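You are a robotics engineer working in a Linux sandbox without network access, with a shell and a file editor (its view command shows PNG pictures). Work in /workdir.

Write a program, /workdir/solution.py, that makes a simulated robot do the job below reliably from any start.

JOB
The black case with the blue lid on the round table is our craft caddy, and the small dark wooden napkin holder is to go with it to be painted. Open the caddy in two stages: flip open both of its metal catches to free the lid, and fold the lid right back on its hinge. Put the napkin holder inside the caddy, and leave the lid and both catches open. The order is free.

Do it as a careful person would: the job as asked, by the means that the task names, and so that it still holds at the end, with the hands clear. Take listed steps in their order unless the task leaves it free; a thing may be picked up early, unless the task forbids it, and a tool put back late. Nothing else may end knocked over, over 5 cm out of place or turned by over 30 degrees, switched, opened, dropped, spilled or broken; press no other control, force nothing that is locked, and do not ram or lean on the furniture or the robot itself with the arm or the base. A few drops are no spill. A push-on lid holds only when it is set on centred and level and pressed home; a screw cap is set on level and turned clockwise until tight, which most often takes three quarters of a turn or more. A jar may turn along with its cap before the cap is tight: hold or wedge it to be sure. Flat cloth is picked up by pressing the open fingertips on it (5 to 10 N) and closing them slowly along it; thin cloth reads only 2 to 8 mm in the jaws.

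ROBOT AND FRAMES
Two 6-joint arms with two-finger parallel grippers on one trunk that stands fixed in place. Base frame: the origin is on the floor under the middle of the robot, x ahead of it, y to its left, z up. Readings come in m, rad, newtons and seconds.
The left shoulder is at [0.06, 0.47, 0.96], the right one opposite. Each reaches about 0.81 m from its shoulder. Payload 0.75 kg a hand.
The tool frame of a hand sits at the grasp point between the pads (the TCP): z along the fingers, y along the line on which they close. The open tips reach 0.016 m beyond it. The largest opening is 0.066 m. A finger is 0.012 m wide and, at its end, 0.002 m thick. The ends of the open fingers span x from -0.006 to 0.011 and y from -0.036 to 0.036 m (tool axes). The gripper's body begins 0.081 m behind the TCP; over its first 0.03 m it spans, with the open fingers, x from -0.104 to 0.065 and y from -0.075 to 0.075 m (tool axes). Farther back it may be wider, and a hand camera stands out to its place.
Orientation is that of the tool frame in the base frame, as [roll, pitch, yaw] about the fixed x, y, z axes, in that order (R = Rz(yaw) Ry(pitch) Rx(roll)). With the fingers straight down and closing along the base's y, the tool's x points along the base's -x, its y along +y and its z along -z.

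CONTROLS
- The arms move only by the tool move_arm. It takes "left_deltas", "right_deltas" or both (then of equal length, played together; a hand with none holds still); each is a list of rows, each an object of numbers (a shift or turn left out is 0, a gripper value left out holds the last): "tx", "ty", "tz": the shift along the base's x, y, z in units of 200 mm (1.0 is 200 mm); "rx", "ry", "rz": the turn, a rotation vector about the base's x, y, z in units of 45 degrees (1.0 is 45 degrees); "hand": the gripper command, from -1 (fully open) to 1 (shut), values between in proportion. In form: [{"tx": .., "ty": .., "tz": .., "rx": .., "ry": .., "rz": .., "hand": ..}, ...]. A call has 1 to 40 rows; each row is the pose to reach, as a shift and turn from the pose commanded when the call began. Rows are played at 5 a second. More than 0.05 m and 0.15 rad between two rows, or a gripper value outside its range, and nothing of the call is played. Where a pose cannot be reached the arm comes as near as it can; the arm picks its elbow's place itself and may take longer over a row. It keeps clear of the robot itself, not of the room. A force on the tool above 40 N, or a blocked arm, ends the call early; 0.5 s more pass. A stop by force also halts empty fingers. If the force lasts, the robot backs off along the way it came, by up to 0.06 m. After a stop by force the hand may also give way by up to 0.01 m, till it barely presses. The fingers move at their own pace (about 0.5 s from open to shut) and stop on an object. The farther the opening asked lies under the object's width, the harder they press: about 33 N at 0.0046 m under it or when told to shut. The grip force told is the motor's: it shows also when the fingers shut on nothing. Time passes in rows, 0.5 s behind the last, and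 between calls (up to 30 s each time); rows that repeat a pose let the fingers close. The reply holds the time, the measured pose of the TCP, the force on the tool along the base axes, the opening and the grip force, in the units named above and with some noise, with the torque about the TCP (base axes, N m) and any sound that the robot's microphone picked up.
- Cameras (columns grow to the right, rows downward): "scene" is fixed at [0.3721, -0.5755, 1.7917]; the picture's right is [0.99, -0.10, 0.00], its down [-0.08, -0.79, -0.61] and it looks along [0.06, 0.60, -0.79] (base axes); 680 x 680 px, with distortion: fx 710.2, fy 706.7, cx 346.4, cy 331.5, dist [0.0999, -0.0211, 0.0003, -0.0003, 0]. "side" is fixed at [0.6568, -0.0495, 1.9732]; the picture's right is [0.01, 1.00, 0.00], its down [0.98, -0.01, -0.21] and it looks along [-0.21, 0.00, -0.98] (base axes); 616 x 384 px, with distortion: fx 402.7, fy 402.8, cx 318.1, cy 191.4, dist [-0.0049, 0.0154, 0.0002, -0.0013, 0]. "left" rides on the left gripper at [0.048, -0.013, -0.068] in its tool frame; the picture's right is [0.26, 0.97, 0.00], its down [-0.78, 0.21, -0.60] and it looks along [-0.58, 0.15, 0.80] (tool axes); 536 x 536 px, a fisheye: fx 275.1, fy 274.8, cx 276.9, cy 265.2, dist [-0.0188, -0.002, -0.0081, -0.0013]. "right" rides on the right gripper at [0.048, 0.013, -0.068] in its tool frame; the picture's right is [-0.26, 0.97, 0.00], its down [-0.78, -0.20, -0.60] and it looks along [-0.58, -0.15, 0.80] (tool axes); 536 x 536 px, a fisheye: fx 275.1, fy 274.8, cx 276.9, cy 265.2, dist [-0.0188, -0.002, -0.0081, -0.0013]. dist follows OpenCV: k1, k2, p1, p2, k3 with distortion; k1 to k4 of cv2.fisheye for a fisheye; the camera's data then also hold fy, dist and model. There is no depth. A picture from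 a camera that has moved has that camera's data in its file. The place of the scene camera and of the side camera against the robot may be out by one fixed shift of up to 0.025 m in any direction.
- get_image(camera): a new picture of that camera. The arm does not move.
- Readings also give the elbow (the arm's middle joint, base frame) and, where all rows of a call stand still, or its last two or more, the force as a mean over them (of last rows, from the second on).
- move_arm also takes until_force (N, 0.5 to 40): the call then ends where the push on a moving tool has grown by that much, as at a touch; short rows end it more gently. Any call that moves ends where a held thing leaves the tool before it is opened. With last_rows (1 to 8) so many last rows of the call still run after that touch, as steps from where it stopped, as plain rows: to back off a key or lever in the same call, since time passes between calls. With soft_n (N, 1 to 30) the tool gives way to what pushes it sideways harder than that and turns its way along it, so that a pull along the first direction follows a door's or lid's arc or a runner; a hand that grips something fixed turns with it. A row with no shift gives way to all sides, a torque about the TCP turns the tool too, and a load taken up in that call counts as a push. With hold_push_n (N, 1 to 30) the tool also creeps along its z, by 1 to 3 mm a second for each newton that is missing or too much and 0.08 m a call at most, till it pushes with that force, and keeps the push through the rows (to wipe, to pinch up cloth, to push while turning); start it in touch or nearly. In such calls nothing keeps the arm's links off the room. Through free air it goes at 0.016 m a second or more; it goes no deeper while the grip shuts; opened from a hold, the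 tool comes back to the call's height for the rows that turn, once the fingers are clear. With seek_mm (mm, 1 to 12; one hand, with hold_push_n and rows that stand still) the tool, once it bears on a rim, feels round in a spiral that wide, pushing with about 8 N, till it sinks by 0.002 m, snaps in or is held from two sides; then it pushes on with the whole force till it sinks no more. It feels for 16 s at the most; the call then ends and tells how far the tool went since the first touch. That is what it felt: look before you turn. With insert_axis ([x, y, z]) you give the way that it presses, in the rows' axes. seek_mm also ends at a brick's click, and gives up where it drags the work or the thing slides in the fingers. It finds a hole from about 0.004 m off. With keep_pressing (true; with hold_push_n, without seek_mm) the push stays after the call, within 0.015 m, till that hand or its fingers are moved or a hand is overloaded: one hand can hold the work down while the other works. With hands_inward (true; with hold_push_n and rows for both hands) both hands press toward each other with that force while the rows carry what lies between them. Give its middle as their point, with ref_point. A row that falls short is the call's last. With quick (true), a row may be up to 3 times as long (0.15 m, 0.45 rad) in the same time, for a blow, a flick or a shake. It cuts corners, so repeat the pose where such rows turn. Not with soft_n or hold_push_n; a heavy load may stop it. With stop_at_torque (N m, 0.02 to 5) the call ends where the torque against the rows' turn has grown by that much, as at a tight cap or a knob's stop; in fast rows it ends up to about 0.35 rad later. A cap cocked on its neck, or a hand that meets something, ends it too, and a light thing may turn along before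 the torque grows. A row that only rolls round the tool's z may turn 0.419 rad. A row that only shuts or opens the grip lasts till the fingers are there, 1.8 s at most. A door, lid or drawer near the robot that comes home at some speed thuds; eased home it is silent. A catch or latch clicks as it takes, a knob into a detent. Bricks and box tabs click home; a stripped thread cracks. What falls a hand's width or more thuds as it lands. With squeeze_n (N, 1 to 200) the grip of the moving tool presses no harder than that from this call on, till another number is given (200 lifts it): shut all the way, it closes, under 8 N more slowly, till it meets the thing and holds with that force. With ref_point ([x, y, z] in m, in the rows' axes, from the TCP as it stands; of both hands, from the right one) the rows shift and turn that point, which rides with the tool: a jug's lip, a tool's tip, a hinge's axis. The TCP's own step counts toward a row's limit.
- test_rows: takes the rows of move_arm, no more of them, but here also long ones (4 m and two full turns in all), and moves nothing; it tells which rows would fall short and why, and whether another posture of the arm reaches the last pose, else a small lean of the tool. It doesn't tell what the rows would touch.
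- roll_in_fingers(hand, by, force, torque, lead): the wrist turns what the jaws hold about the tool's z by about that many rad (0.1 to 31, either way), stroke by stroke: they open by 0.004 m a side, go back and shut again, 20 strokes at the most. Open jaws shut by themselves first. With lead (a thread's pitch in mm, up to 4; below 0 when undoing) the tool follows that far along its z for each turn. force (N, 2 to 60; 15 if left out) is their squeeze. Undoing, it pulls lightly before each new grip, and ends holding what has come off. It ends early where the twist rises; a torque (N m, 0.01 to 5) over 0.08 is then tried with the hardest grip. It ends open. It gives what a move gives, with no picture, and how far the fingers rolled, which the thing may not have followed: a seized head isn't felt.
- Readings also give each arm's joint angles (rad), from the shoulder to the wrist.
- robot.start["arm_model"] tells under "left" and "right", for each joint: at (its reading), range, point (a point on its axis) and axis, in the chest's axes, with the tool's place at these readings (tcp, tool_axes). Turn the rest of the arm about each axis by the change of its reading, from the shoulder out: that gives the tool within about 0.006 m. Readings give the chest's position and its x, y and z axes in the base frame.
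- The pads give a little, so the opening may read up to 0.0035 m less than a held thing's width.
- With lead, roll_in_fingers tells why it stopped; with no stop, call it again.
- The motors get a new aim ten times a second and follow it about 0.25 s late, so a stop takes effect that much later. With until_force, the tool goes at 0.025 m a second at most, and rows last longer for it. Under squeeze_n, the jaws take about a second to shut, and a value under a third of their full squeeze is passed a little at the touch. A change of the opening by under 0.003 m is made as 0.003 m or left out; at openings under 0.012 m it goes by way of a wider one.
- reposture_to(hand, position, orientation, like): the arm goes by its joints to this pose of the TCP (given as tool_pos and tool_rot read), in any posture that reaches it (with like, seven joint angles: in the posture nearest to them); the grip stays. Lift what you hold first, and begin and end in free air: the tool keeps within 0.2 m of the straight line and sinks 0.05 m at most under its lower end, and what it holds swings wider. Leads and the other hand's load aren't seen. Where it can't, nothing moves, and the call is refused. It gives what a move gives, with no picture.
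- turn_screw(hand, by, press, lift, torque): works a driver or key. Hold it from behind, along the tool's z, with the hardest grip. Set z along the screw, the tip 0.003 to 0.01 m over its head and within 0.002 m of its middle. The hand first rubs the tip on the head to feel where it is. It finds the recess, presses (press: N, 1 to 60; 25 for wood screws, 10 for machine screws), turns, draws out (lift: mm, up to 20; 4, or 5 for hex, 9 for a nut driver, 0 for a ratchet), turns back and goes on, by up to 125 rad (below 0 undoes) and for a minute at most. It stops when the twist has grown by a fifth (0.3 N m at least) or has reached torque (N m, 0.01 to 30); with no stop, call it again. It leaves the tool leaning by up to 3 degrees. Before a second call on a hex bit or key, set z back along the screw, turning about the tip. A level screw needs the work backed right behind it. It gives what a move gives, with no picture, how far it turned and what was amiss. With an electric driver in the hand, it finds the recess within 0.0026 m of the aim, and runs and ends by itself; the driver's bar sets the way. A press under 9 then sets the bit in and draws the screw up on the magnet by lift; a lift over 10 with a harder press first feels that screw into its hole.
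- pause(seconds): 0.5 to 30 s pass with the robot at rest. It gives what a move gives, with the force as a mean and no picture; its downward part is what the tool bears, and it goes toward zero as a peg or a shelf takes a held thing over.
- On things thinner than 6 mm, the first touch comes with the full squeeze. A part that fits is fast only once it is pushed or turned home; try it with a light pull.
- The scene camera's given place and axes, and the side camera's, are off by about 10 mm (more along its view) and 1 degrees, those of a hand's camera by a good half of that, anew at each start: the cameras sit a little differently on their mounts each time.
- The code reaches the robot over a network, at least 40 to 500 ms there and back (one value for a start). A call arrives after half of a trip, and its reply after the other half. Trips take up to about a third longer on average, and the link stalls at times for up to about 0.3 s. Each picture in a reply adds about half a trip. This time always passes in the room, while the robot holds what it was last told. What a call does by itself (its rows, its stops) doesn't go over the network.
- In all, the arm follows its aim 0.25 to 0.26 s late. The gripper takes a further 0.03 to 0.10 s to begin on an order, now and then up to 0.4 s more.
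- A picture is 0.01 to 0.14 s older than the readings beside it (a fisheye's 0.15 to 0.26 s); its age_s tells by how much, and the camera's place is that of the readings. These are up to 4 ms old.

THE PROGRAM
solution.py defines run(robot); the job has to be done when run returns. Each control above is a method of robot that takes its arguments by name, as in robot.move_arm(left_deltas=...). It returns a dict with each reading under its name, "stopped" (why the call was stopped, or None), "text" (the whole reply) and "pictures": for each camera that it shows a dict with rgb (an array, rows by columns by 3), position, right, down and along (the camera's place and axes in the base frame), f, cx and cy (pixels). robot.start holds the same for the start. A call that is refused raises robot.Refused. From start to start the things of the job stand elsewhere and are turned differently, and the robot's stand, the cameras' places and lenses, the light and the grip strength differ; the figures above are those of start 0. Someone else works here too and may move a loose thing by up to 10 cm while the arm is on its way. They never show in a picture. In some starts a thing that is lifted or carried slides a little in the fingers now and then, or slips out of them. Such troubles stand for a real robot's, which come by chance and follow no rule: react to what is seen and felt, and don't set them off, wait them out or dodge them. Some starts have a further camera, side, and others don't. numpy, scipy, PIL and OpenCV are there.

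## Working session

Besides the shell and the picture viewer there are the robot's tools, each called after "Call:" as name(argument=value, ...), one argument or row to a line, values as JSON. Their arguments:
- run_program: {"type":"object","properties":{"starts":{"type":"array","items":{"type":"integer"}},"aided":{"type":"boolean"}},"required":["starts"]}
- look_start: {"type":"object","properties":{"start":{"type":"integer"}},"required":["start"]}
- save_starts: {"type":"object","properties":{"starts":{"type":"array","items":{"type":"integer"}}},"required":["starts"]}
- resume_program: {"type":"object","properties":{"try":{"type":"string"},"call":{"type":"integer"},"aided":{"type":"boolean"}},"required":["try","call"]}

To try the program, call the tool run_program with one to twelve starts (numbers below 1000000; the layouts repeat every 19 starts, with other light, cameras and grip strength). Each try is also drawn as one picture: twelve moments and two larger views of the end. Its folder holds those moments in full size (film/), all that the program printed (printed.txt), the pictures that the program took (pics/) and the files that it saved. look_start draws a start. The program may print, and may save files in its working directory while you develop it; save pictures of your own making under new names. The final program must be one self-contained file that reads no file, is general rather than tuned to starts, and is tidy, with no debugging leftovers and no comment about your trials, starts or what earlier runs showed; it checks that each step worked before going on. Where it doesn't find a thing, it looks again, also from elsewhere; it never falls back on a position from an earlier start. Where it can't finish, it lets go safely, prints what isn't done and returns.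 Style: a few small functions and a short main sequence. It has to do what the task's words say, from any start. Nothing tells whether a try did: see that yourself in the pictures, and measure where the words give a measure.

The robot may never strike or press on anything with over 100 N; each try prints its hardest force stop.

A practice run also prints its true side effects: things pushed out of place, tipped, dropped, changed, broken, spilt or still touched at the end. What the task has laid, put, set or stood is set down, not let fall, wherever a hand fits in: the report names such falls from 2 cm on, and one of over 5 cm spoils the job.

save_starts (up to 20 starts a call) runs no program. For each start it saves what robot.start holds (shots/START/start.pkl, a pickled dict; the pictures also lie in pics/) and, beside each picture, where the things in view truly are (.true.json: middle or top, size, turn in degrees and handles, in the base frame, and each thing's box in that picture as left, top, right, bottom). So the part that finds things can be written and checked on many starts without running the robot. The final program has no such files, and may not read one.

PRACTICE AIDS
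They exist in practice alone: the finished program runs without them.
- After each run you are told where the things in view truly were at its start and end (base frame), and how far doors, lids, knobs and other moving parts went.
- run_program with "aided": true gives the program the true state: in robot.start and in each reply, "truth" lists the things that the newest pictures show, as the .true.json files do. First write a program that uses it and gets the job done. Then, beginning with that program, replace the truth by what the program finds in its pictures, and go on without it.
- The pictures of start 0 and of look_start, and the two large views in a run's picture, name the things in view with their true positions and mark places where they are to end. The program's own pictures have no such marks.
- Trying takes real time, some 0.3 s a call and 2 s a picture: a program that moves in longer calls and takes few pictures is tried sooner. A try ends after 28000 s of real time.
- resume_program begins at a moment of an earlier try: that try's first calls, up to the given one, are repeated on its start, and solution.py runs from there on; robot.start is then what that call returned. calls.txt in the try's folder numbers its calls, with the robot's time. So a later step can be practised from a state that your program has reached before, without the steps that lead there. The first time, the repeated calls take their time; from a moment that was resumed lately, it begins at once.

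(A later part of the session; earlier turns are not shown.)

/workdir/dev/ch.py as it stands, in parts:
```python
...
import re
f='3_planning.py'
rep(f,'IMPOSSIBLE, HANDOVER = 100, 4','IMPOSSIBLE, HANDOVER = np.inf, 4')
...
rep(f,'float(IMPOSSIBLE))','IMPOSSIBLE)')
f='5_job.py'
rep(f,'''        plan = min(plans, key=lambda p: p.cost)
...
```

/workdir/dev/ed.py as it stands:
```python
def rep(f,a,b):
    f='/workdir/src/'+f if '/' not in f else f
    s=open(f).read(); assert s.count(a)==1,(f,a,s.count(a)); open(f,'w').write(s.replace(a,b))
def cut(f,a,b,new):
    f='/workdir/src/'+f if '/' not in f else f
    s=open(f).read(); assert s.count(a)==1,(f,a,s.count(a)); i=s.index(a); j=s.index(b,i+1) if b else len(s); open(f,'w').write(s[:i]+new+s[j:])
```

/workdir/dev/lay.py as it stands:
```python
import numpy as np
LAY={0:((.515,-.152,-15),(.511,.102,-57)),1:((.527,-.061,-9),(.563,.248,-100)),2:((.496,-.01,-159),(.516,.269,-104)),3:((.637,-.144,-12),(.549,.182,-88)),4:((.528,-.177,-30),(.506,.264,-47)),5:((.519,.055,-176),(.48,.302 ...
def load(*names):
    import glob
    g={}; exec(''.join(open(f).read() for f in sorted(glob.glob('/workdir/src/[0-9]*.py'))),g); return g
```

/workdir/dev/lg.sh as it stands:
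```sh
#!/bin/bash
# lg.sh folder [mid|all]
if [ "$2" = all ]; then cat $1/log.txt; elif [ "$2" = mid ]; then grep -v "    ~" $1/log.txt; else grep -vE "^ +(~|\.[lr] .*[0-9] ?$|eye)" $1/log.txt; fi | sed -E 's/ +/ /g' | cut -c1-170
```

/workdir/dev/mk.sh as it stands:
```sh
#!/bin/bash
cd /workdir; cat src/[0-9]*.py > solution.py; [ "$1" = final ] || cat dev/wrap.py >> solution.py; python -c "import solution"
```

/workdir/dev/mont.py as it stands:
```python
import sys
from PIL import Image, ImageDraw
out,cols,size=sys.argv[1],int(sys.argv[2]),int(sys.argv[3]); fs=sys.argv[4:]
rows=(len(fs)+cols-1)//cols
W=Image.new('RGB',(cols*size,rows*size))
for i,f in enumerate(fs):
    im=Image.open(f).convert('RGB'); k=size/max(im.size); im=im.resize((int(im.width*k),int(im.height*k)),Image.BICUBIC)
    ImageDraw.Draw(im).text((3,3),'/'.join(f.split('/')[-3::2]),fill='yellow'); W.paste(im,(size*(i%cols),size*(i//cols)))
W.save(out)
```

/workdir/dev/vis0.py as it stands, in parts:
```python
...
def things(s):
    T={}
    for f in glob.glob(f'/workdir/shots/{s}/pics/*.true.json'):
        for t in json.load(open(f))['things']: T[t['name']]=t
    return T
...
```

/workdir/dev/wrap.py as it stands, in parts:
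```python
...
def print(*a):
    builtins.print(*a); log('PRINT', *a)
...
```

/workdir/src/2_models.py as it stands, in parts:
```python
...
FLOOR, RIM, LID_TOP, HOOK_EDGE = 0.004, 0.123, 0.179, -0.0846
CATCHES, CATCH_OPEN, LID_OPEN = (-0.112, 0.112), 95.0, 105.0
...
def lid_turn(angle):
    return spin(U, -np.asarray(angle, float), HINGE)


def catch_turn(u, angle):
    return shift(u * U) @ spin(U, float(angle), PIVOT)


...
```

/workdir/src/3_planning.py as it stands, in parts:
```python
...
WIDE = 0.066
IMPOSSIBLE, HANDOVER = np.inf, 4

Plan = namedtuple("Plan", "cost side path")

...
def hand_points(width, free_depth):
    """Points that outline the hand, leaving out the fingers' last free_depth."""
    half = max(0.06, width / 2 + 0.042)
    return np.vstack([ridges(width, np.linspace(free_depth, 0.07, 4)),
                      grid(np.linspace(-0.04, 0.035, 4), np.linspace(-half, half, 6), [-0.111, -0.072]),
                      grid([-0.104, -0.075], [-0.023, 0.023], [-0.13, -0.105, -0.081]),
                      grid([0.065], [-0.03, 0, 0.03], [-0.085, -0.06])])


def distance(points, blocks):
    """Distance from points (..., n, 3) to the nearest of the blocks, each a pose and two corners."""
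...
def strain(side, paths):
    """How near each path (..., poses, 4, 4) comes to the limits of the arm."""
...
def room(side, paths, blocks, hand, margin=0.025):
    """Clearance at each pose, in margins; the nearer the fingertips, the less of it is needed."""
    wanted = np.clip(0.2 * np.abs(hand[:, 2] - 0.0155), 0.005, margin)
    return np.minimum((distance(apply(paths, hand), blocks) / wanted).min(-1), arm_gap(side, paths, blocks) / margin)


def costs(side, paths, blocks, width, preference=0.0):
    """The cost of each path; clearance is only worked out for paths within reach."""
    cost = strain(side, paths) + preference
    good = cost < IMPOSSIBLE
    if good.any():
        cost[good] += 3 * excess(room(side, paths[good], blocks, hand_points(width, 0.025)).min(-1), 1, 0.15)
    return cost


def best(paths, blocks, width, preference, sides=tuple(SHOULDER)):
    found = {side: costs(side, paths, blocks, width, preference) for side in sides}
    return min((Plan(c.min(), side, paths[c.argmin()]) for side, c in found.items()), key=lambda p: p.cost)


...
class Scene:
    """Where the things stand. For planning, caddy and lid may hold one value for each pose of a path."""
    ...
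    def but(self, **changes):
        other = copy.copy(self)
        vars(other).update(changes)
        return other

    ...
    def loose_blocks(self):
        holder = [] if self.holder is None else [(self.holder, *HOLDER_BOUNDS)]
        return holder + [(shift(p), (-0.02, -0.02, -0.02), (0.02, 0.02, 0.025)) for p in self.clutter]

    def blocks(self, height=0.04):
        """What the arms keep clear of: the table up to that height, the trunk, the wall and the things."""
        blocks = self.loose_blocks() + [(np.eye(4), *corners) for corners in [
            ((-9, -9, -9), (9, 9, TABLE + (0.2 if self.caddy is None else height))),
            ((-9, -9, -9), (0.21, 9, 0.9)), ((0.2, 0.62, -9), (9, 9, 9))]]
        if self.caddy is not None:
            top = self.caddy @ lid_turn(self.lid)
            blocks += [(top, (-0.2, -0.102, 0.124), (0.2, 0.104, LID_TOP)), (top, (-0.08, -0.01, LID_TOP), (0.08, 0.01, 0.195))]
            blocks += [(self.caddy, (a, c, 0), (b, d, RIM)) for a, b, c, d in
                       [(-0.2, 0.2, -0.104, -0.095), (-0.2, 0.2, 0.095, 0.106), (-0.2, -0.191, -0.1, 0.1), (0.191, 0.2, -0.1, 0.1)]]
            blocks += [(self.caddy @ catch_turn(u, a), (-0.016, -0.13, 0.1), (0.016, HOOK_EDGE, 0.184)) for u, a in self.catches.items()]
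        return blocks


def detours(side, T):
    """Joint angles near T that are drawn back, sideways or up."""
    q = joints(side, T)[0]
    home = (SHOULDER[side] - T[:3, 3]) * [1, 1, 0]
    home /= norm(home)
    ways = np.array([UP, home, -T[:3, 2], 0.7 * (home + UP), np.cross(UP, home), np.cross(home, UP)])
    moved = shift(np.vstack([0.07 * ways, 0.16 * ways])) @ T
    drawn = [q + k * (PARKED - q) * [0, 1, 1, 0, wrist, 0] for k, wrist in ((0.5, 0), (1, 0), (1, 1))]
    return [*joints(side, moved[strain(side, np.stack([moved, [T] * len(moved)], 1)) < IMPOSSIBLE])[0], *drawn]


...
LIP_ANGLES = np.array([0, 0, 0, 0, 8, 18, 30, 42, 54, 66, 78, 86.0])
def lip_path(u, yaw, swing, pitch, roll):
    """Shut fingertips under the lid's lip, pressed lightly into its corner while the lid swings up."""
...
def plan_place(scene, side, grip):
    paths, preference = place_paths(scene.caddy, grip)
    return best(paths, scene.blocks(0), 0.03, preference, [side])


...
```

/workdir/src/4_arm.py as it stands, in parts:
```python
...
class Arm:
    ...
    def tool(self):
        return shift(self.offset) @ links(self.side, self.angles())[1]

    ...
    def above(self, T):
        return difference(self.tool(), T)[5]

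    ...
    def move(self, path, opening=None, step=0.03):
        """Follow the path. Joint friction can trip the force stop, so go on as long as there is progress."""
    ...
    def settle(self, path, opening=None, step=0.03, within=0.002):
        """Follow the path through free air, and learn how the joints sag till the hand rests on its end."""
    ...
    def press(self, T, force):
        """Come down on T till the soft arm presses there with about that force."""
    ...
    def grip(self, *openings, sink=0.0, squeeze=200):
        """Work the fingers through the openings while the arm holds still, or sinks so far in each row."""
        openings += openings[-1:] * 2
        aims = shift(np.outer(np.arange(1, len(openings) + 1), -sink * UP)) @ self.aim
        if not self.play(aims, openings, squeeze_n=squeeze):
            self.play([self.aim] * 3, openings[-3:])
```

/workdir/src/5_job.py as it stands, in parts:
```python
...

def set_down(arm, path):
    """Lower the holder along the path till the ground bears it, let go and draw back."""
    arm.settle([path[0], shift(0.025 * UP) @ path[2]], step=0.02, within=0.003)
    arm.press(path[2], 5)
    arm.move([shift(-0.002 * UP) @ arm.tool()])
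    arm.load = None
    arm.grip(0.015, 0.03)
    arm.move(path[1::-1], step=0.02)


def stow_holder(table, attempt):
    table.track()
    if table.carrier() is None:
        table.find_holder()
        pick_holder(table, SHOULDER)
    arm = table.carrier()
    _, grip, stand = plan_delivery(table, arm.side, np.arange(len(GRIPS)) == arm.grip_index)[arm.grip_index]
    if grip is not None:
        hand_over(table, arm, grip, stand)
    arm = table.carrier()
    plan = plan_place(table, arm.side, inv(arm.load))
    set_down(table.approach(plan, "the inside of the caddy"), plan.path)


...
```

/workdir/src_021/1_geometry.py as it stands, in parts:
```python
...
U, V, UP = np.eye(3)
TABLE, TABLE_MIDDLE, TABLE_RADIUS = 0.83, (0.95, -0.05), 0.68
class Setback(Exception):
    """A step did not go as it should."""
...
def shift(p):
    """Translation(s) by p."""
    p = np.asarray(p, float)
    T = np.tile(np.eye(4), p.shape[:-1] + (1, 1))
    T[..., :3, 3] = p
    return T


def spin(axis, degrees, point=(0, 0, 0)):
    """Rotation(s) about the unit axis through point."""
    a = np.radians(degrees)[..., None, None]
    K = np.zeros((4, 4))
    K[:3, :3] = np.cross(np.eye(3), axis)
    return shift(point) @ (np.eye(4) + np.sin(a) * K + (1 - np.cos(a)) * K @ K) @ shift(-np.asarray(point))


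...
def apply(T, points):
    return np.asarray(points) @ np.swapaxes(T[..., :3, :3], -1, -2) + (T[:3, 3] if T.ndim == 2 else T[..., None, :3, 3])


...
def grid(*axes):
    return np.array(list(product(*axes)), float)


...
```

```bash
cd /workdir; dev/lg.sh runs/025_start24 mid | grep -v "pick " | sed -n '/== open_lid/,$p'; echo; dev/lg.sh runs/025_start20 mid | grep -v "pick " | sed -n '/== release/,/== fold/p' | head -60
```

```text
== open_lid #70 0
 track m0.58 (0.460,0.059,-177) away 55 TRUE 95 95 -0 too[0.465, 0.068, 0.891]-176.0/0 nap[0.48, 0.302, 0.867]37.0/0
 holder m0.88 (0.476,0.293,36) z0.830 TRUE 95 95 -0 too[0.465, 0.068, 0.891]-176.0/0 nap[0.48, 0.302, 0.867]37.0/0
== slide_caddy #72
 plan the caddy's handle left cost 1.0 z [-0.64 -0. -0.77] d0.541
 .l #73 n21 tip[ 87 0 247] F[-9 19 -7] w65.9 d0.540 
 register l #75 m0.83 off[ 0.9 0.3 -1.1] z[-0.4 0.1 -0.1 -1.9 -0.2 2.4]
 .l #76 n3 tip[ 58 -1 213] F[ 1 -3 7] w50.0 d0.533 
 .l #77 n5 tip[ 33 -1 182] F[ 0 -3 7] w50.0 d0.528 
 .l #78 n2 tip[ 32 0 181] F[ 2 -11 15] w49.6 d0.527 
 pressed 4 above -2.0 tip[ 32 0 181] F[ 2 -11 15];
 .l #79 n3 tip[ 31 0 181] F[ 1 -11 15] w21.9 d0.527 
 .l #80 n8 tip[-16 13 181] F[-11 8 1] w23.4 d0.536 
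 .l #81 n3 tip[-21 11 182] F[-2 3 4] w50.2 d0.537 
 .l #82 n4 tip[ 15 0 232] F[ 13 -18 4] w50.2 d0.533 
 track m0.53 (0.508,0.046,178) away 5 TRUE 95 95 -0 too[0.514, 0.055, 0.891]179.0/0 nap[0.48, 0.302, 0.867]37.0/0
 plan the lid left cost 3.6 z [ 0.17 0.98 -0.14] d0.564
 .l #84 n5 tip[ 93 -39 285] F[ 12 -17 6] w50.2 d0.529 
 .l #85 n40 tip[ -13 -154 156] F[3 0 4] w65.9 d0.516 
 register l #87 m0.71 off[4.6 0.2 0.2] z[-0.3 0.2 -0.3 -2. -0.2 2.6]
== swing_by_lip #87
 .l #88 n3 tip[ -12 -124 106] F[3 2 5] w0.0 d0.513 
 .l #89 n2 tip[ -13 -124 106] F[20 -3 -9] w0.0 d0.512 
 .l #90 n2 tip[ -14 -125 107] F[-2 0 -7] w0.0 d0.512 
 .l #91 n36 tip[-15 97 307] F[-17 15 -5] w0.0 d0.561 
 .l #92 n10 tip[ 18 -115 413] F[16 -8 9] w0.0 d0.546 
 .l #93 n13 tip[ 239 -416 455] F[ 6 -2 13] w65.9 d0.517 
 lid 0.0 TRUE 84 95 -0 too[0.514, 0.051, 0.891]178.0/0 nap[0.48, 0.302, 0.867]37.0/0
 track m0.82 (0.508,0.042,177) away 7 TRUE 84 95 -0 too[0.514, 0.051, 0.891]178.0/0 nap[0.48, 0.302, 0.867]37.0/0
PRINT Setback: the lid isn't right back.
== open_lid #95 1
 lid 0.0 TRUE 84 95 -0 too[0.514, 0.051, 0.891]178.0/0 nap[0.48, 0.302, 0.867]37.0/0
 track m0.82 (0.508,0.042,177) away 7 TRUE 84 95 -0 too[0.514, 0.051, 0.891]178.0/0 nap[0.48, 0.302, 0.867]37.0/0
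 holder m0.61 (0.476,0.293,36) z0.830 TRUE 84 95 -0 too[0.514, 0.051, 0.891]178.0/0 nap[0.48, 0.302, 0.867]37.0/0
 plan the lid left cost 3.3 z [ 0.17 0.98 -0.14] d0.557
 .l #99 n25 tip[ 0 -153 159] F[-19 4 2] w65.9 d0.505 
 register l #101 m0.65 off[6. 0.7 1.5] z[-0.2 0.3 -0.6 -2. -0.1 2.7]
== swing_by_lip #101
 .l #102 n4 tip[ 1 -126 106] F[2 1 5] w0.0 d0.502 
 .l #103 n2 tip[ 0 -126 107] F[ 6 0 -4] w0.0 d0.502 
 .l #104 n36 tip[ 0 97 309] F[-16 16 -5] w0.0 d0.553 
 .l #105 n10 tip[ 32 -113 408] F[ 6 -3 -1] w0.0 d0.538 
 .l #106 n13 tip[ 248 -416 456] F[ 7 -2 12] w65.9 d0.515 
 lid 105.0 TRUE 88 95 105 too[0.514, 0.051, 0.891]178.0/0 nap[0.48, 0.302, 0.867]37.0/0
 track m0.73 (0.508,0.043,177) away 6 TRUE 88 95 105 too[0.514, 0.051, 0.891]178.0/0 nap[0.48, 0.302, 0.867]37.0/0
 track m0.72 (0.508,0.043,177) away 6 TRUE 88 95 105 too[0.514, 0.051, 0.891]178.0/0 nap[0.48, 0.302, 0.867]37.0/0
 holder m0.67 (0.476,0.293,36) z0.830 TRUE 88 95 105 too[0.514, 0.051, 0.891]178.0/0 nap[0.48, 0.302, 0.867]37.0/0
== pick_holder #110
 .l #111 n31 tip[ 15 -299 136] F[-15 4 -1] w65.9 d0.534 
 nearby #112 m0.88 [ 9.7 -3.2 -0.4] [0.6 0.1 0.1] TRUE 88 95 105 too[0.514, 0.051, 0.891]178.0/0 nap[0.48, 0.302, 0.867]37.0/0
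 .l #113 n4 tip[ 8 -306 90] F[-24 2 -4] w40.1 d0.557 
 .l #114 n2 tip[ 7 -300 89] F[-24 3 -2] w40.1 d0.558 
 .l #115 n5 tip[ 29 -285 42] F[24 -3 -2] w40.1 d0.528 
 .l #116 n3 tip[ 29 -284 42] F[19 -2 0] w6.5 d0.528 
 .l #117 n2 tip[ 31 -284 55] F[10 -1 -7] w6.5 d0.530 
 plan the inside of the caddy left cost 0.5 z [-0.43 0.25 -0.87] d0.546
 .l #119 n51 tip[ 57 7 194] F[-14 15 -7] w6.5 d0.541 
== set_down #120
 .l #121 n9 tip[55 7 71] F[ 2 -4 6] w6.5 d0.496 
 .l #122 n4 tip[55 6 48] F[ 2 -2 8] w6.5 d0.488 
 .l #123 n2 tip[56 7 47] F[ 0 -1 9] w6.5 d0.487 
 pressed 5 above 0.3 tip[56 7 47] F[ 0 -1 9];
 .l #124 n2 tip[56 7 47] F[ 2 -3 7] w6.5 d0.487 
 .l #125 n4 tip[56 7 47] F[ 2 -1 0] w30.2 d0.487 
 .l #126 n10 tip[ 57 8 201] F[ 0 2 -9] w30.2 d0.542 
 .l #127 n9 tip[ 52 -208 341] F[11 -8 5] w30.2 d0.528 
 .l #128 n13 tip[ 249 -416 456] F[ 7 -4 12] w65.9 d0.516 
END TRUE 88 95 105 too[0.514, 0.051, 0.891]178.0/0 nap[0.484, 0.051, 0.871]148.0/0 cpu 55s

== release_catch #23 0.112 0
 plan a catch right cost 2.2 z [ 0.55 -0.07 -0.83] d0.561
 .r #24 n5 tip[-77 -12 258] F[-3 -4 -8] w50.2 d0.484 
 .r #25 n40 tip[ 85 -101 259] F[-11 -8 -6] w65.9 d0.557 
 register r #27 m0.81 off[-1.3 -1.1 -1.1] z[-0.4 -0. -0.1 2.1 -2.2 4. ]
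 .r #28 n4 tip[119 -73 194] F[-18 -13 -6] w0.0 d0.565 
 .r #29 n2 tip[119 -74 193] F[18 16 4] w0.0 d0.563 
 .r #30 n4 tip[119 -76 182] F[15 12 11] w0.0 d0.552 
 pressed 16 above 0.0 tip[119 -76 182] F[15 12 11];
 .r #31 n9 tip[118 -78 187] F[13 11 14] w55.2 d0.550 
 .r #32 n5 tip[ 85 -103 257] F[18 12 5] w55.4 d0.558 
 .r #33 n3 tip[ 84 -103 257] F[19 14 7] w65.9 d0.558 
 track m0.61 (0.479,-0.110,-8) away 75 TRUE -0 -0 -0 too[0.473, -0.113, 0.891]-9.0/0 nap[0.563, 0.248, 0.867]-100.0/0
 register r #35 m0.78 off[-1. -0.9 -1. ] z[-0.4 -0.1 0. 2.1 -2.3 4. ]
 catches [0.0, 0.0]
PRINT Setback: a catch stays shut.
 track m0.61 (0.479,-0.110,-8) away 75 TRUE -0 -0 -0 too[0.473, -0.113, 0.891]-9.0/0 nap[0.563, 0.248, 0.867]-100.0/0
== release_catch #36 0.112 1
 plan a catch right cost 2.1 z [ 0.55 -0.07 -0.83] d0.559
 .r #37 n11 tip[ 83 -101 256] F[19 16 8] w65.9 d0.555 
 register r #39 m0.78 off[-0.9 -1.1 -1. ] z[-0.4 -0.1 0.1 2.1 -2.3 4.1]
 .r #40 n4 tip[115 -74 193] F[-17 -12 -5] w0.0 d0.561 
 .r #41 n2 tip[117 -74 193] F[-16 -12 -6] w0.0 d0.561 
 .r #42 n5 tip[121 -74 182] F[ 3 8 24] w0.0 d0.551 
 pressed 20 above 0.3 tip[121 -74 182] F[ 3 8 24];
 .r #43 n9 tip[127 -80 187] F[11 6 30] w53.3 d0.548 
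 .r #44 n5 tip[ 83 -102 255] F[14 8 1] w54.8 d0.553 
 .r #45 n3 tip[ 83 -102 255] F[15 10 4] w65.7 d0.553 
 track m0.58 (0.485,-0.107,-7) away 70 TRUE -0 22 -0 too[0.478, -0.111, 0.891]-8.0/0 nap[0.563, 0.248, 0.867]-100.0/0
 register r #47 m0.81 off[-0.8 -0.9 -0.7] z[-0.4 -0.1 0.1 2.1 -2.4 4.1]
 catches [0.0, 22.0]
== fold_catch #47 0.112
== release_catch #60 -0.112 0
 plan a catch right cost 0.2 z [ 0.28 -0.18 -0.94] d0.525
 .r #61 n31 tip[-122 -96 261] F[ 1 0 -8] w65.9 d0.527 
 register r #63 m0.92 off[-1.4 -0.8 -0.3] z[-0.4 -0.2 0.2 2.1 -2.5 4. ]
 .r #64 n4 tip[-105 -76 195] F[0 1 6] w0.0 d0.509 
 .r #65 n2 tip[-105 -77 191] F[ 8 12 5] w0.0 d0.506 
 .r #66 n3 tip[-104 -78 181] F[ 2 7 20] w0.0 d0.497 
 .r #67 n3 tip[-104 -79 181] F[ 3 7 26] w0.0 d0.494 
 pressed 16 above -0.2 tip[-104 -79 181] F[ 3 7 26];
 .r #68 n9 tip[-101 -82 185] F[ 0 3 35] w52.5 d0.493 
 .r #69 n5 tip[-120 -100 261] F[ 2 0 -7] w54.8 d0.524 
 .r #70 n3 tip[-120 -99 262] F[ 0 0 -8] w65.9 d0.525 
 track m0.75 (0.492,-0.098,-9) away 58 TRUE 29 95 -0 too[0.485, -0.101, 0.891]-10.0/0 nap[0.563, 0.248, 0.867]-100.0/0
 register r #72 m0.89 off[-1. -0.6 -0.3] z[-0.4 -0.2 0.2 2.1 -2.5 4. ]
 catches [22.0, 95.0]
== fold_catch #72 -0.112
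```

```bash
cd /workdir/dev; cat > /tmp/a.py <<'EOF'
from lay import *; globals().update(load())
np.set_printoptions(precision=2,suppress=True,linewidth=200)
P=lambda t:shift([t[0],t[1],TABLE])@spin(UP,float(t[2]))
t=Scene(); t.caddy=P((0.508,0.046,178)); t.holder=P((0.476,0.293,36)); t.catches=dict.fromkeys(CATCHES,95.)
options = grid((-0.014, 0, 0.014), range(-40, 41, 10), (-30, 0, 30), (8, 16), (0, 90, 180, 270))
paths = t.caddy @ np.array([lip_path(*o) for o in options])
blocks = t.but(lid=np.where(LIP_ANGLES > 50, LID_OPEN, LIP_ANGLES)).blocks()
pref=((options[:, :4] / (0.02, 35, 50, 14))**2).sum(1)
c=costs('left',paths,blocks,0,pref)
for i in np.argsort(c)[:8]:
    print(options[i],f'{c[i]:.1f} pref{pref[i]:.1f} strain{strain("left",paths[i]):.1f}',room('left',paths[i],blocks,hand_points(0,0.025)))
i=c.argmin(); H=hand_points(0,0.025)
for k,b in enumerate(blocks):
    d=distance(apply(paths[i],H),[b]); j=np.unravel_index(d.argmin(),d.shape); print(k,f'{1000*d.min():.0f}',j[0],H[j[1]]*1000)
EOF
PYTHONPATH=. python /tmp/a.py; ls ../runs/025_start24/ ../runs/025_start24/film; python mont.py /tmp/m.png 2 536 ../runs/025_start24/ov087_reg.jpg ../runs/025_start24/ov101_reg.jpg
```

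```text
../runs/025_start24/:
calls.txt
film
film.png
log.txt
ov009_reg.jpg
ov010_hold.jpg
ov014_reg.jpg
ov027_reg.jpg
ov034_reg.jpg
ov037_reg.jpg
ov045_reg.jpg
ov049_reg.jpg
ov057_reg.jpg
ov060_reg.jpg
ov070_reg.jpg
ov072_hold.jpg
ov075_reg.jpg
ov087_reg.jpg
ov098_hold.jpg
ov101_reg.jpg
ov110_hold.jpg
ov112_near.jpg
pics
printed.txt
sag.pkl
solution.py

../runs/025_start24/film:
00_0s.png
01_29s.png
02_56s.png
03_75s.png
04_100s.png
05_128s.png
06_171s.png
07_216s.png
08_239s.png
09_246s.png
10_276s.png
11_295s.pngTraceback (most recent call last):
  File "/tmp/a.py", line 1, in <module>
    from lay import *; globals().update(load())
                                        ~~~~^^
  File "/workdir/dev/lay.py", line 5, in load
    g={}; exec(''.join(open(f).read() for f in sorted(glob.glob('/workdir/src/[0-9]*.py'))),g); return g
          ~~~~^^^^^^^^^^^^^^^^^^^^^^^^^^^^^^^^^^^^^^^^^^^^^^^^^^^^^^^^^^^^^^^^^^^^^^^^^^^^^^^^
  File "<string>", line 11, in <module>
ModuleNotFoundError: No module named 'cv2'
```

View /tmp/m.png

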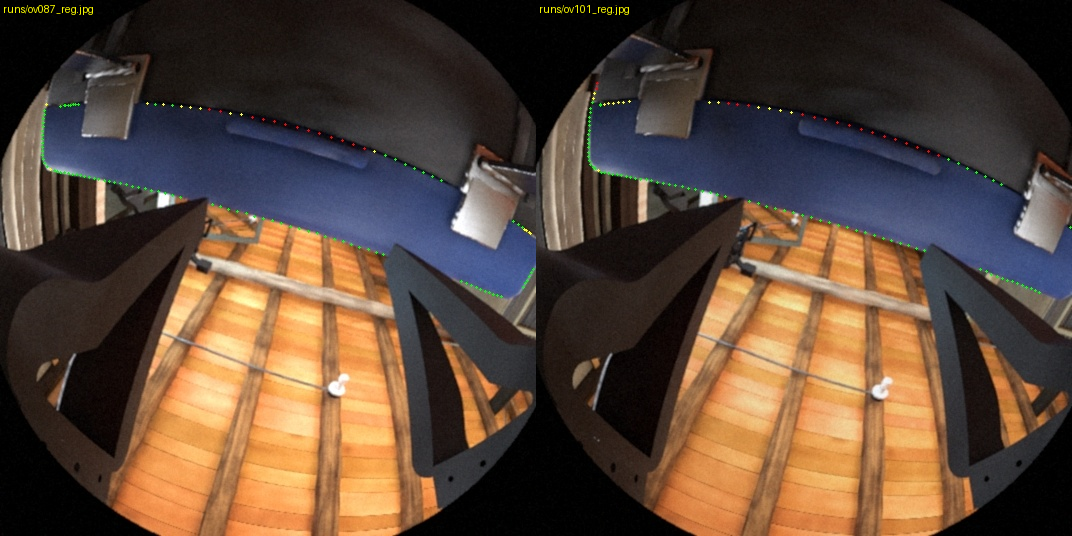

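```bash
cd /workdir/dev; cat > /workdir/dev/py <<'EOF'
#!/bin/bash
OMP_NUM_THREADS=1 PYTHONPATH=/workdir/dev:$PYTHONPATH exec python "$@"
EOF
chmod +x py; ./py /tmp/a.py; for s in 14 20 23 24 25 26 27 29 30 31; do echo "-- $s"; ./lg.sh ../runs/025_start$s mid | grep -B2 -A6 "== swing_by_lip" | grep -E "plan|regis|\.[lr]" | cut -c1-90; done
```

```text
[ -0.01 -10.    30.     8.   180.  ] 3.6 pref1.3 strain0.9 [1.9  0.46 0.41 0.41 0.79 2.42 4.03 4.38 6.42 7.08 7.08 6.17]
[  0. -20.  30.   8. 180.] 4.5 pref1.0 strain1.5 [1.74 0.49 0.31 0.39 0.75 2.19 3.91 4.52 6.51 6.99 7.42 6.71]
[-0.01  0.   30.   16.   90.  ] 5.0 pref2.2 strain1.0 [2.51 0.34 0.43 0.39 1.77 3.24 3.87 3.4  5.93 6.52 6.76 5.67]
[  0.01 -20.    30.     8.   180.  ] 5.2 pref1.5 strain0.9 [1.88 0.18 0.52 0.57 0.97 2.35 4.06 4.52 6.43 6.96 7.42 6.71]
[ -0.01 -10.    30.    16.   180.  ] 6.8 pref2.2 strain2.3 [2.61 0.25 0.39 0.39 1.28 2.91 4.5  4.35 6.95 7.8  6.84 6.01]
[ 0.01 40.    0.    8.    0.  ] inf pref2.1 straininf [-0.13 -1.45 -1.45 -0.83 -0.46 -0.46  0.49  1.7   3.42  4.05  4.46  4.62]
[ 0.01 40.    0.    8.   90.  ] inf pref2.1 straininf [ 0.88 -0.69 -0.81 -1.01 -0.17  0.79  1.46  1.43  5.03  5.67  6.02  4.91]
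[  0.01  40.     0.     8.   180.  ] inf pref2.1 straininf [ 0.53 -0.82 -0.68 -0.55 -0.54  0.61  1.69  1.68  6.21  7.01  5.54  4.64]
0 9 1 [ 65. -30. -85.]
1 18 1 [ 65. -30. -60.]
2 276 2 [ 35. -60. -72.]
3 282 0 [  35.  -60. -111.]
4 22 3 [-8.85 12.   -9.5 ]
5 121 3 [-8.85 12.   -9.5 ]
6 20 2 [-8.85 12.   -9.5 ]
7 160 11 [ 65. -30. -60.]
8 129 2 [-15.  60. -72.]
9 178 6 [ 35. -60. -72.]
10 7 2 [ 35.  60. -72.]
11 61 4 [ 35. -60. -72.]
-- 14
-- 20
 .r #101 n39 tip[ -2 -155 160] F[-11 -4 3] w65.9 d0.366 
 register r #103 m0.83 off[-1.2 -0.7 -0. ] z[-0.4 -0.2 0.1 2.1 -2.3 4. ]
 .r #104 n3 tip[ -1 -127 106] F[-11 -3 5] w0.0 d0.373 
 .r #105 n2 tip[ 1 -126 107] F[ -1 -1 -10] w0.0 d0.374 
 .r #106 n2 tip[ 0 -124 109] F[ 0 1 -8] w0.0 d0.374 
 .r #107 n35 tip[ -3 97 304] F[-15 -12 -4] w0.0 d0.547 
 .r #108 n10 tip[-15 -97 407] F[16 8 9] w0.0 d0.537 
 .r #109 n13 tip[-170 -428 456] F[ 6 -2 12] w65.9 d0.520 
-- 23
 .r #64 n41 tip[ 5 -152 159] F[-11 -2 3] w65.6 d0.295 
 register r #66 m0.85 off[-0.4 2.3 2.1] z[-0.3 0.6 -0.6 2.8 1.7 2.2]
 .r #67 n4 tip[ 0 -125 110] F[-10 -1 6] w0.0 d0.301 
 .r #68 n2 tip[ 1 -125 107] F[-5 -2 4] w0.0 d0.302 
 .r #69 n36 tip[ 2 99 304] F[-16 -9 -4] w0.0 d0.528 
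 .r #70 n9 tip[ 2 -67 399] F[8 3 1] w0.0 d0.524 
 .r #71 n13 tip[ -62 -394 450] F[ 2 2 -9] w65.8 d0.512 
-- 24
 .l #85 n40 tip[ -13 -154 156] F[3 0 4] w65.9 d0.516 
 register l #87 m0.71 off[4.6 0.2 0.2] z[-0.3 0.2 -0.3 -2. -0.2 2.6]
 .l #88 n3 tip[ -12 -124 106] F[3 2 5] w0.0 d0.513 
 .l #89 n2 tip[ -13 -124 106] F[20 -3 -9] w0.0 d0.512 
 .l #90 n2 tip[ -14 -125 107] F[-2 0 -7] w0.0 d0.512 
 .l #91 n36 tip[-15 97 307] F[-17 15 -5] w0.0 d0.561 
 .l #92 n10 tip[ 18 -115 413] F[16 -8 9] w0.0 d0.546 
 .l #93 n13 tip[ 239 -416 455] F[ 6 -2 13] w65.9 d0.517 
 .l #99 n25 tip[ 0 -153 159] F[-19 4 2] w65.9 d0.505 
 register l #101 m0.65 off[6. 0.7 1.5] z[-0.2 0.3 -0.6 -2. -0.1 2.7]
 .l #102 n4 tip[ 1 -126 106] F[2 1 5] w0.0 d0.502 
 .l #103 n2 tip[ 0 -126 107] F[ 6 0 -4] w0.0 d0.502 
 .l #104 n36 tip[ 0 97 309] F[-16 16 -5] w0.0 d0.553 
 .l #105 n10 tip[ 32 -113 408] F[ 6 -3 -1] w0.0 d0.538 
 .l #106 n13 tip[ 248 -416 456] F[ 7 -2 12] w65.9 d0.515 
-- 25
 .r #87 n52 tip[ 0 -155 160] F[-13 0 4] w65.6 d0.306 
 register r #89 m0.83 off[ 1.6 -1.8 2.2] z[ 0.6 0.1 0.3 -3.4 0.7 -0.5]
 .r #90 n4 tip[ 0 -125 109] F[-13 -2 5] w0.0 d0.319 
 .r #91 n35 tip[ 0 96 304] F[-22 -8 -5] w0.0 d0.554 
 .r #92 n10 tip[-10 -74 409] F[19 7 10] w0.0 d0.539 
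 .r #93 n13 tip[ -95 -416 454] F[ 7 3 15] w65.9 d0.517 
-- 26
-- 27
 .r #83 n39 tip[ -1 -153 157] F[2 5 4] w66.0 d0.525 
 register r #85 m0.85 off[ 1.6 -0.5 1.8] z[ 0.4 0.2 -0.1 0.2 0. 0.4]
 .r #86 n4 tip[ -1 -124 109] F[-6 -7 5] w0.0 d0.524 
 .r #87 n2 tip[ -1 -124 108] F[2 3 6] w0.0 d0.524 
 .r #88 n36 tip[ -2 95 303] F[-20 -11 -4] w0.0 d0.555 
 .r #89 n5 tip[ 13 83 324] F[20 11 2] w0.0 d0.548 
 .r #90 n27 tip[ 435 -158 454] F[ 8 0 14] w66.0 d0.516 
-- 29
 .r #90 n50 tip[ -1 -152 158] F[-19 -3 2] w66.0 d0.489 
 register r #92 m0.80 off[-3. -0.7 0.9] z[ 0.1 0.3 -0.1 -2.4 0.6 1.1]
 .r #93 n3 tip[ -1 -125 107] F[-18 -5 4] w0.0 d0.490 
 .r #94 n36 tip[ 0 97 306] F[-19 -15 -5] w0.0 d0.551 
 .r #95 n10 tip[ -32 -110 409] F[18 9 11] w0.0 d0.539 
 .r #96 n13 tip[-265 -408 457] F[ 7 2 14] w65.8 d0.521 
-- 30
-- 31
 .r #61 n31 tip[ -2 -153 160] F[ -4 -18 2] w65.9 d0.536 
 register r #63 m0.90 off[-1. 0.9 -0.9] z[ 0.6 -0. 0.1 0.2 -1.2 0.7]
 .r #64 n3 tip[ -1 -124 108] F[0 4 4] w0.0 d0.531 
 .r #65 n36 tip[ 1 96 303] F[-15 -14 -4] w0.0 d0.561 
 .r #66 n5 tip[ 16 83 326] F[12 13 1] w0.0 d0.553 
 .r #67 n27 tip[ 491 -137 456] F[ 6 1 11] w65.6 d0.522 
```

```bash
cd /workdir/dev; cat > /tmp/e.py <<'EOF'
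from ed import *
cut('3_planning.py','    def blocks(self','def detours','''    def blocks(self, height=0.04, hollow=False):
        """What the arms keep clear of: the table up to that height, the trunk, the wall and the things."""
        blocks = self.loose_blocks() + [(np.eye(4), *corners) for corners in [
            ((-9, -9, -9), (9, 9, TABLE + (0.2 if self.caddy is None else height))),
            ((-9, -9, -9), (0.21, 9, 0.9)), ((0.2, 0.62, -9), (9, 9, 9))]]
        if self.caddy is not None:
            top = self.caddy @ lid_turn(self.lid)
            blocks += [(top, (-0.2, -0.102, 0.124), (0.2, 0.104, LID_TOP)), (top, (-0.08, -0.01, LID_TOP), (0.08, 0.01, 0.195))]
            blocks += [(self.caddy, (a, c, 0), (b, d, RIM)) for a, b, c, d in (ROUND_THE_INSIDE if hollow else [(-0.2, 0.2, -0.104, 0.106)])]
            blocks += [(self.caddy @ catch_turn(u, a), (-0.02, -0.13, 0.1), (0.02, HOOK_EDGE, 0.188)) for u, a in self.catches.items()]
        return blocks


''')
rep('3_planning.py','''Plan = namedtuple''','''ROUND_THE_INSIDE = [(-1, 1, -1, -0.095), (-1, 1, 0.095, 1), (-1, -0.191, -1, 1), (0.191, 1, -1, 1)]

Plan = namedtuple''')
rep('3_planning.py','''IMPOSSIBLE, HANDOVER = np.inf, 4

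ROUND''','''IMPOSSIBLE, HANDOVER = np.inf, 4
ROUND''')
rep('3_planning.py','return best(paths, scene.blocks(0), 0.03, preference, [side])','return best(paths, scene.blocks(0, hollow=True), 0.03, preference, [side])')
rep('3_planning.py','[-0.111, -0.072]),','[-0.111, -0.091, -0.072]),')
rep('3_planning.py','.min(-1), 1, 0.15)','.min(-1), 1, 0.25)')
EOF
./py /tmp/e.py && ./py p5.py
```

```text
 0 2.1r/0.6r 0.2r/0.2r late3.0 earlyinf lip0.6r pick9.7left 5s
 1 slide[-70 -26]t-0c0.2s1.5 1.8r/0.5r 0.2r/0.2r slide[-26   0]t-0c0.0s1.2 late2.2 earlyinf lip1.1r pick4.1left 29s
 2 slide[-38  32]t0c0.7s1.0 3.4l/0.6l 1.9r/0.2l slide[0 0]t0c0.1s1.0 late2.1 earlyinf handle0.8r pick4.9left 21s
 3 slide[-141  -51]t0c0.0s2.1 1.2r/0.5r 0.1r/0.2r slide[-20 -17]t0c0.0s1.4 late4.1 early5.6 lip1.6r pick10.1left 41s
 4 1.5r/0.4r 0.5r/0.2r late3.2 earlyinf lip1.0r pick8.7left 6s
 5 slide[-70  26]t-0c0.2s1.2 2.0l/0.6l 0.2l/0.2l slide[0 0]t-14c0.0s0.9 late1.4 earlyinf lip1.2l pick1.1left 28s
 6 slide[-94 -34]t0c0.0s4.1 1.4r/0.3r 0.7r/0.2r slide[-20 -17]t0c0.0s2.7 late5.2 early6.2 lip2.2r pick11.7left 58s
 7 slide[-117  -43]t0c0.0s0.3 1.6r/1.6r 0.0r/0.2r slide[0 0]t0c0.0s0.3 late3.3 earlyinf handle0.7r pick10.4left 41s
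 8 slide[-141  -51]t0c0.7s1.9 1.9r/0.6r 0.0r/0.2r slide[-24  -9]t0c0.6s1.2 late4.1 early5.6 lip1.6r pick10.1left 35s
 9 slide[-38 -32]t-0c1.6s0.2 1.0r/5.1r 0.0r/0.8r slide[0 0]t-0c0.3s0.1 late2.4 earlyinf handle0.2r pick9.1left 44s
10 slide[-117  -43]t0c0.4s1.5 1.8r/0.6r 0.1r/0.2r slide[-24  -9]t0c0.0s1.1 late3.4 earlyinf lip1.1r pick9.2left 36s
11 slide[-50 -87]t-0c0.0s0.4 2.6r/1.0r 0.0r/0.2r slide[0 0]t-14c0.0s0.4 late2.9 earlyinf handle0.7r pick8.8left 51s
12 1.4l/0.3l 0.7r/0.3r late2.0 earlyinf lip1.2r pick3.3left 3s
13 slide[-94 -34]t0c0.1s1.0 2.6r/0.2r 1.5l/0.5r slide[-26   0]t-14c0.5s1.0 late2.0 earlyinf lip1.8l pick0.5left 30s
14 slide[ -63 -108]t0c0.9s1.9 4.3r/1.0r 0.3r/0.2r slide[-13 -23]t-14c0.4s1.9 late1.6 earlyinf handle0.5l pick4.2left 34s
15 2.9r/0.3r 5.4r/1.0r late5.9 early6.8 lip2.8r pick12.3left 11s
16 slide[-50 -87]t-0c0.8s0.3 1.2r/4.4r 0.0r/0.6r slide[0 0]t-0c0.1s0.3 late2.5 earlyinf handle0.3r pick9.0left 45s
17 slide[-141   51]t0c1.1s4.9 2.1l/0.6l 0.2l/0.2l slide[-5 26]t-14c0.2s2.1 late4.3 early7.2 lip3.7l pick2.4left 45s
18 slide[-115  -96]t-0c0.7s1.0 3.1r/1.5r 0.0r/0.2r slide[-26   0]t-14c0.2s0.9 late3.5 earlyinf handle1.3r pick8.8left 44s
```

```bash
cd /workdir/dev; cat > /tmp/e.py <<'EOF'
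from ed import *
cut('5_job.py','def set_down','def stow_holder','''def set_down(arm, path, leeway):
    """Lower the holder along the path till the ground bears it, at most leeway too high; let go and draw back."""
    try:
        arm.settle([path[0], shift(0.025 * UP) @ path[2]], step=0.02, within=0.003)
        arm.press(path[2], 5)
        if arm.above(path[2]) > leeway:
            raise Setback("the napkin holder doesn't get down to the ground")
        arm.move([shift(-0.002 * UP) @ arm.tool()])
        arm.load = None
        arm.grip(0.015, 0.03)
    finally:
        arm.move(path[1::-1], step=0.02)


''')
rep('5_job.py','"the inside of the caddy"), plan.path)','"the inside of the caddy"), plan.path, 0.012 + 0.008 * attempt)')
EOF
./py /tmp/e.py && ./mk.sh; ls ../runs/025_start27/film; python - <<'EOF'
from PIL import Image
im=Image.open('/workdir/runs/025_start27/film.png'); print(im.size)
EOF
```

```text
00_0s.png
01_14s.png
02_35s.png
03_62s.png
04_80s.png
05_92s.png
06_115s.png
07_124s.png
08_171s.png
09_203s.png
10_232s.png
11_271s.png
(1280, 1000)
```

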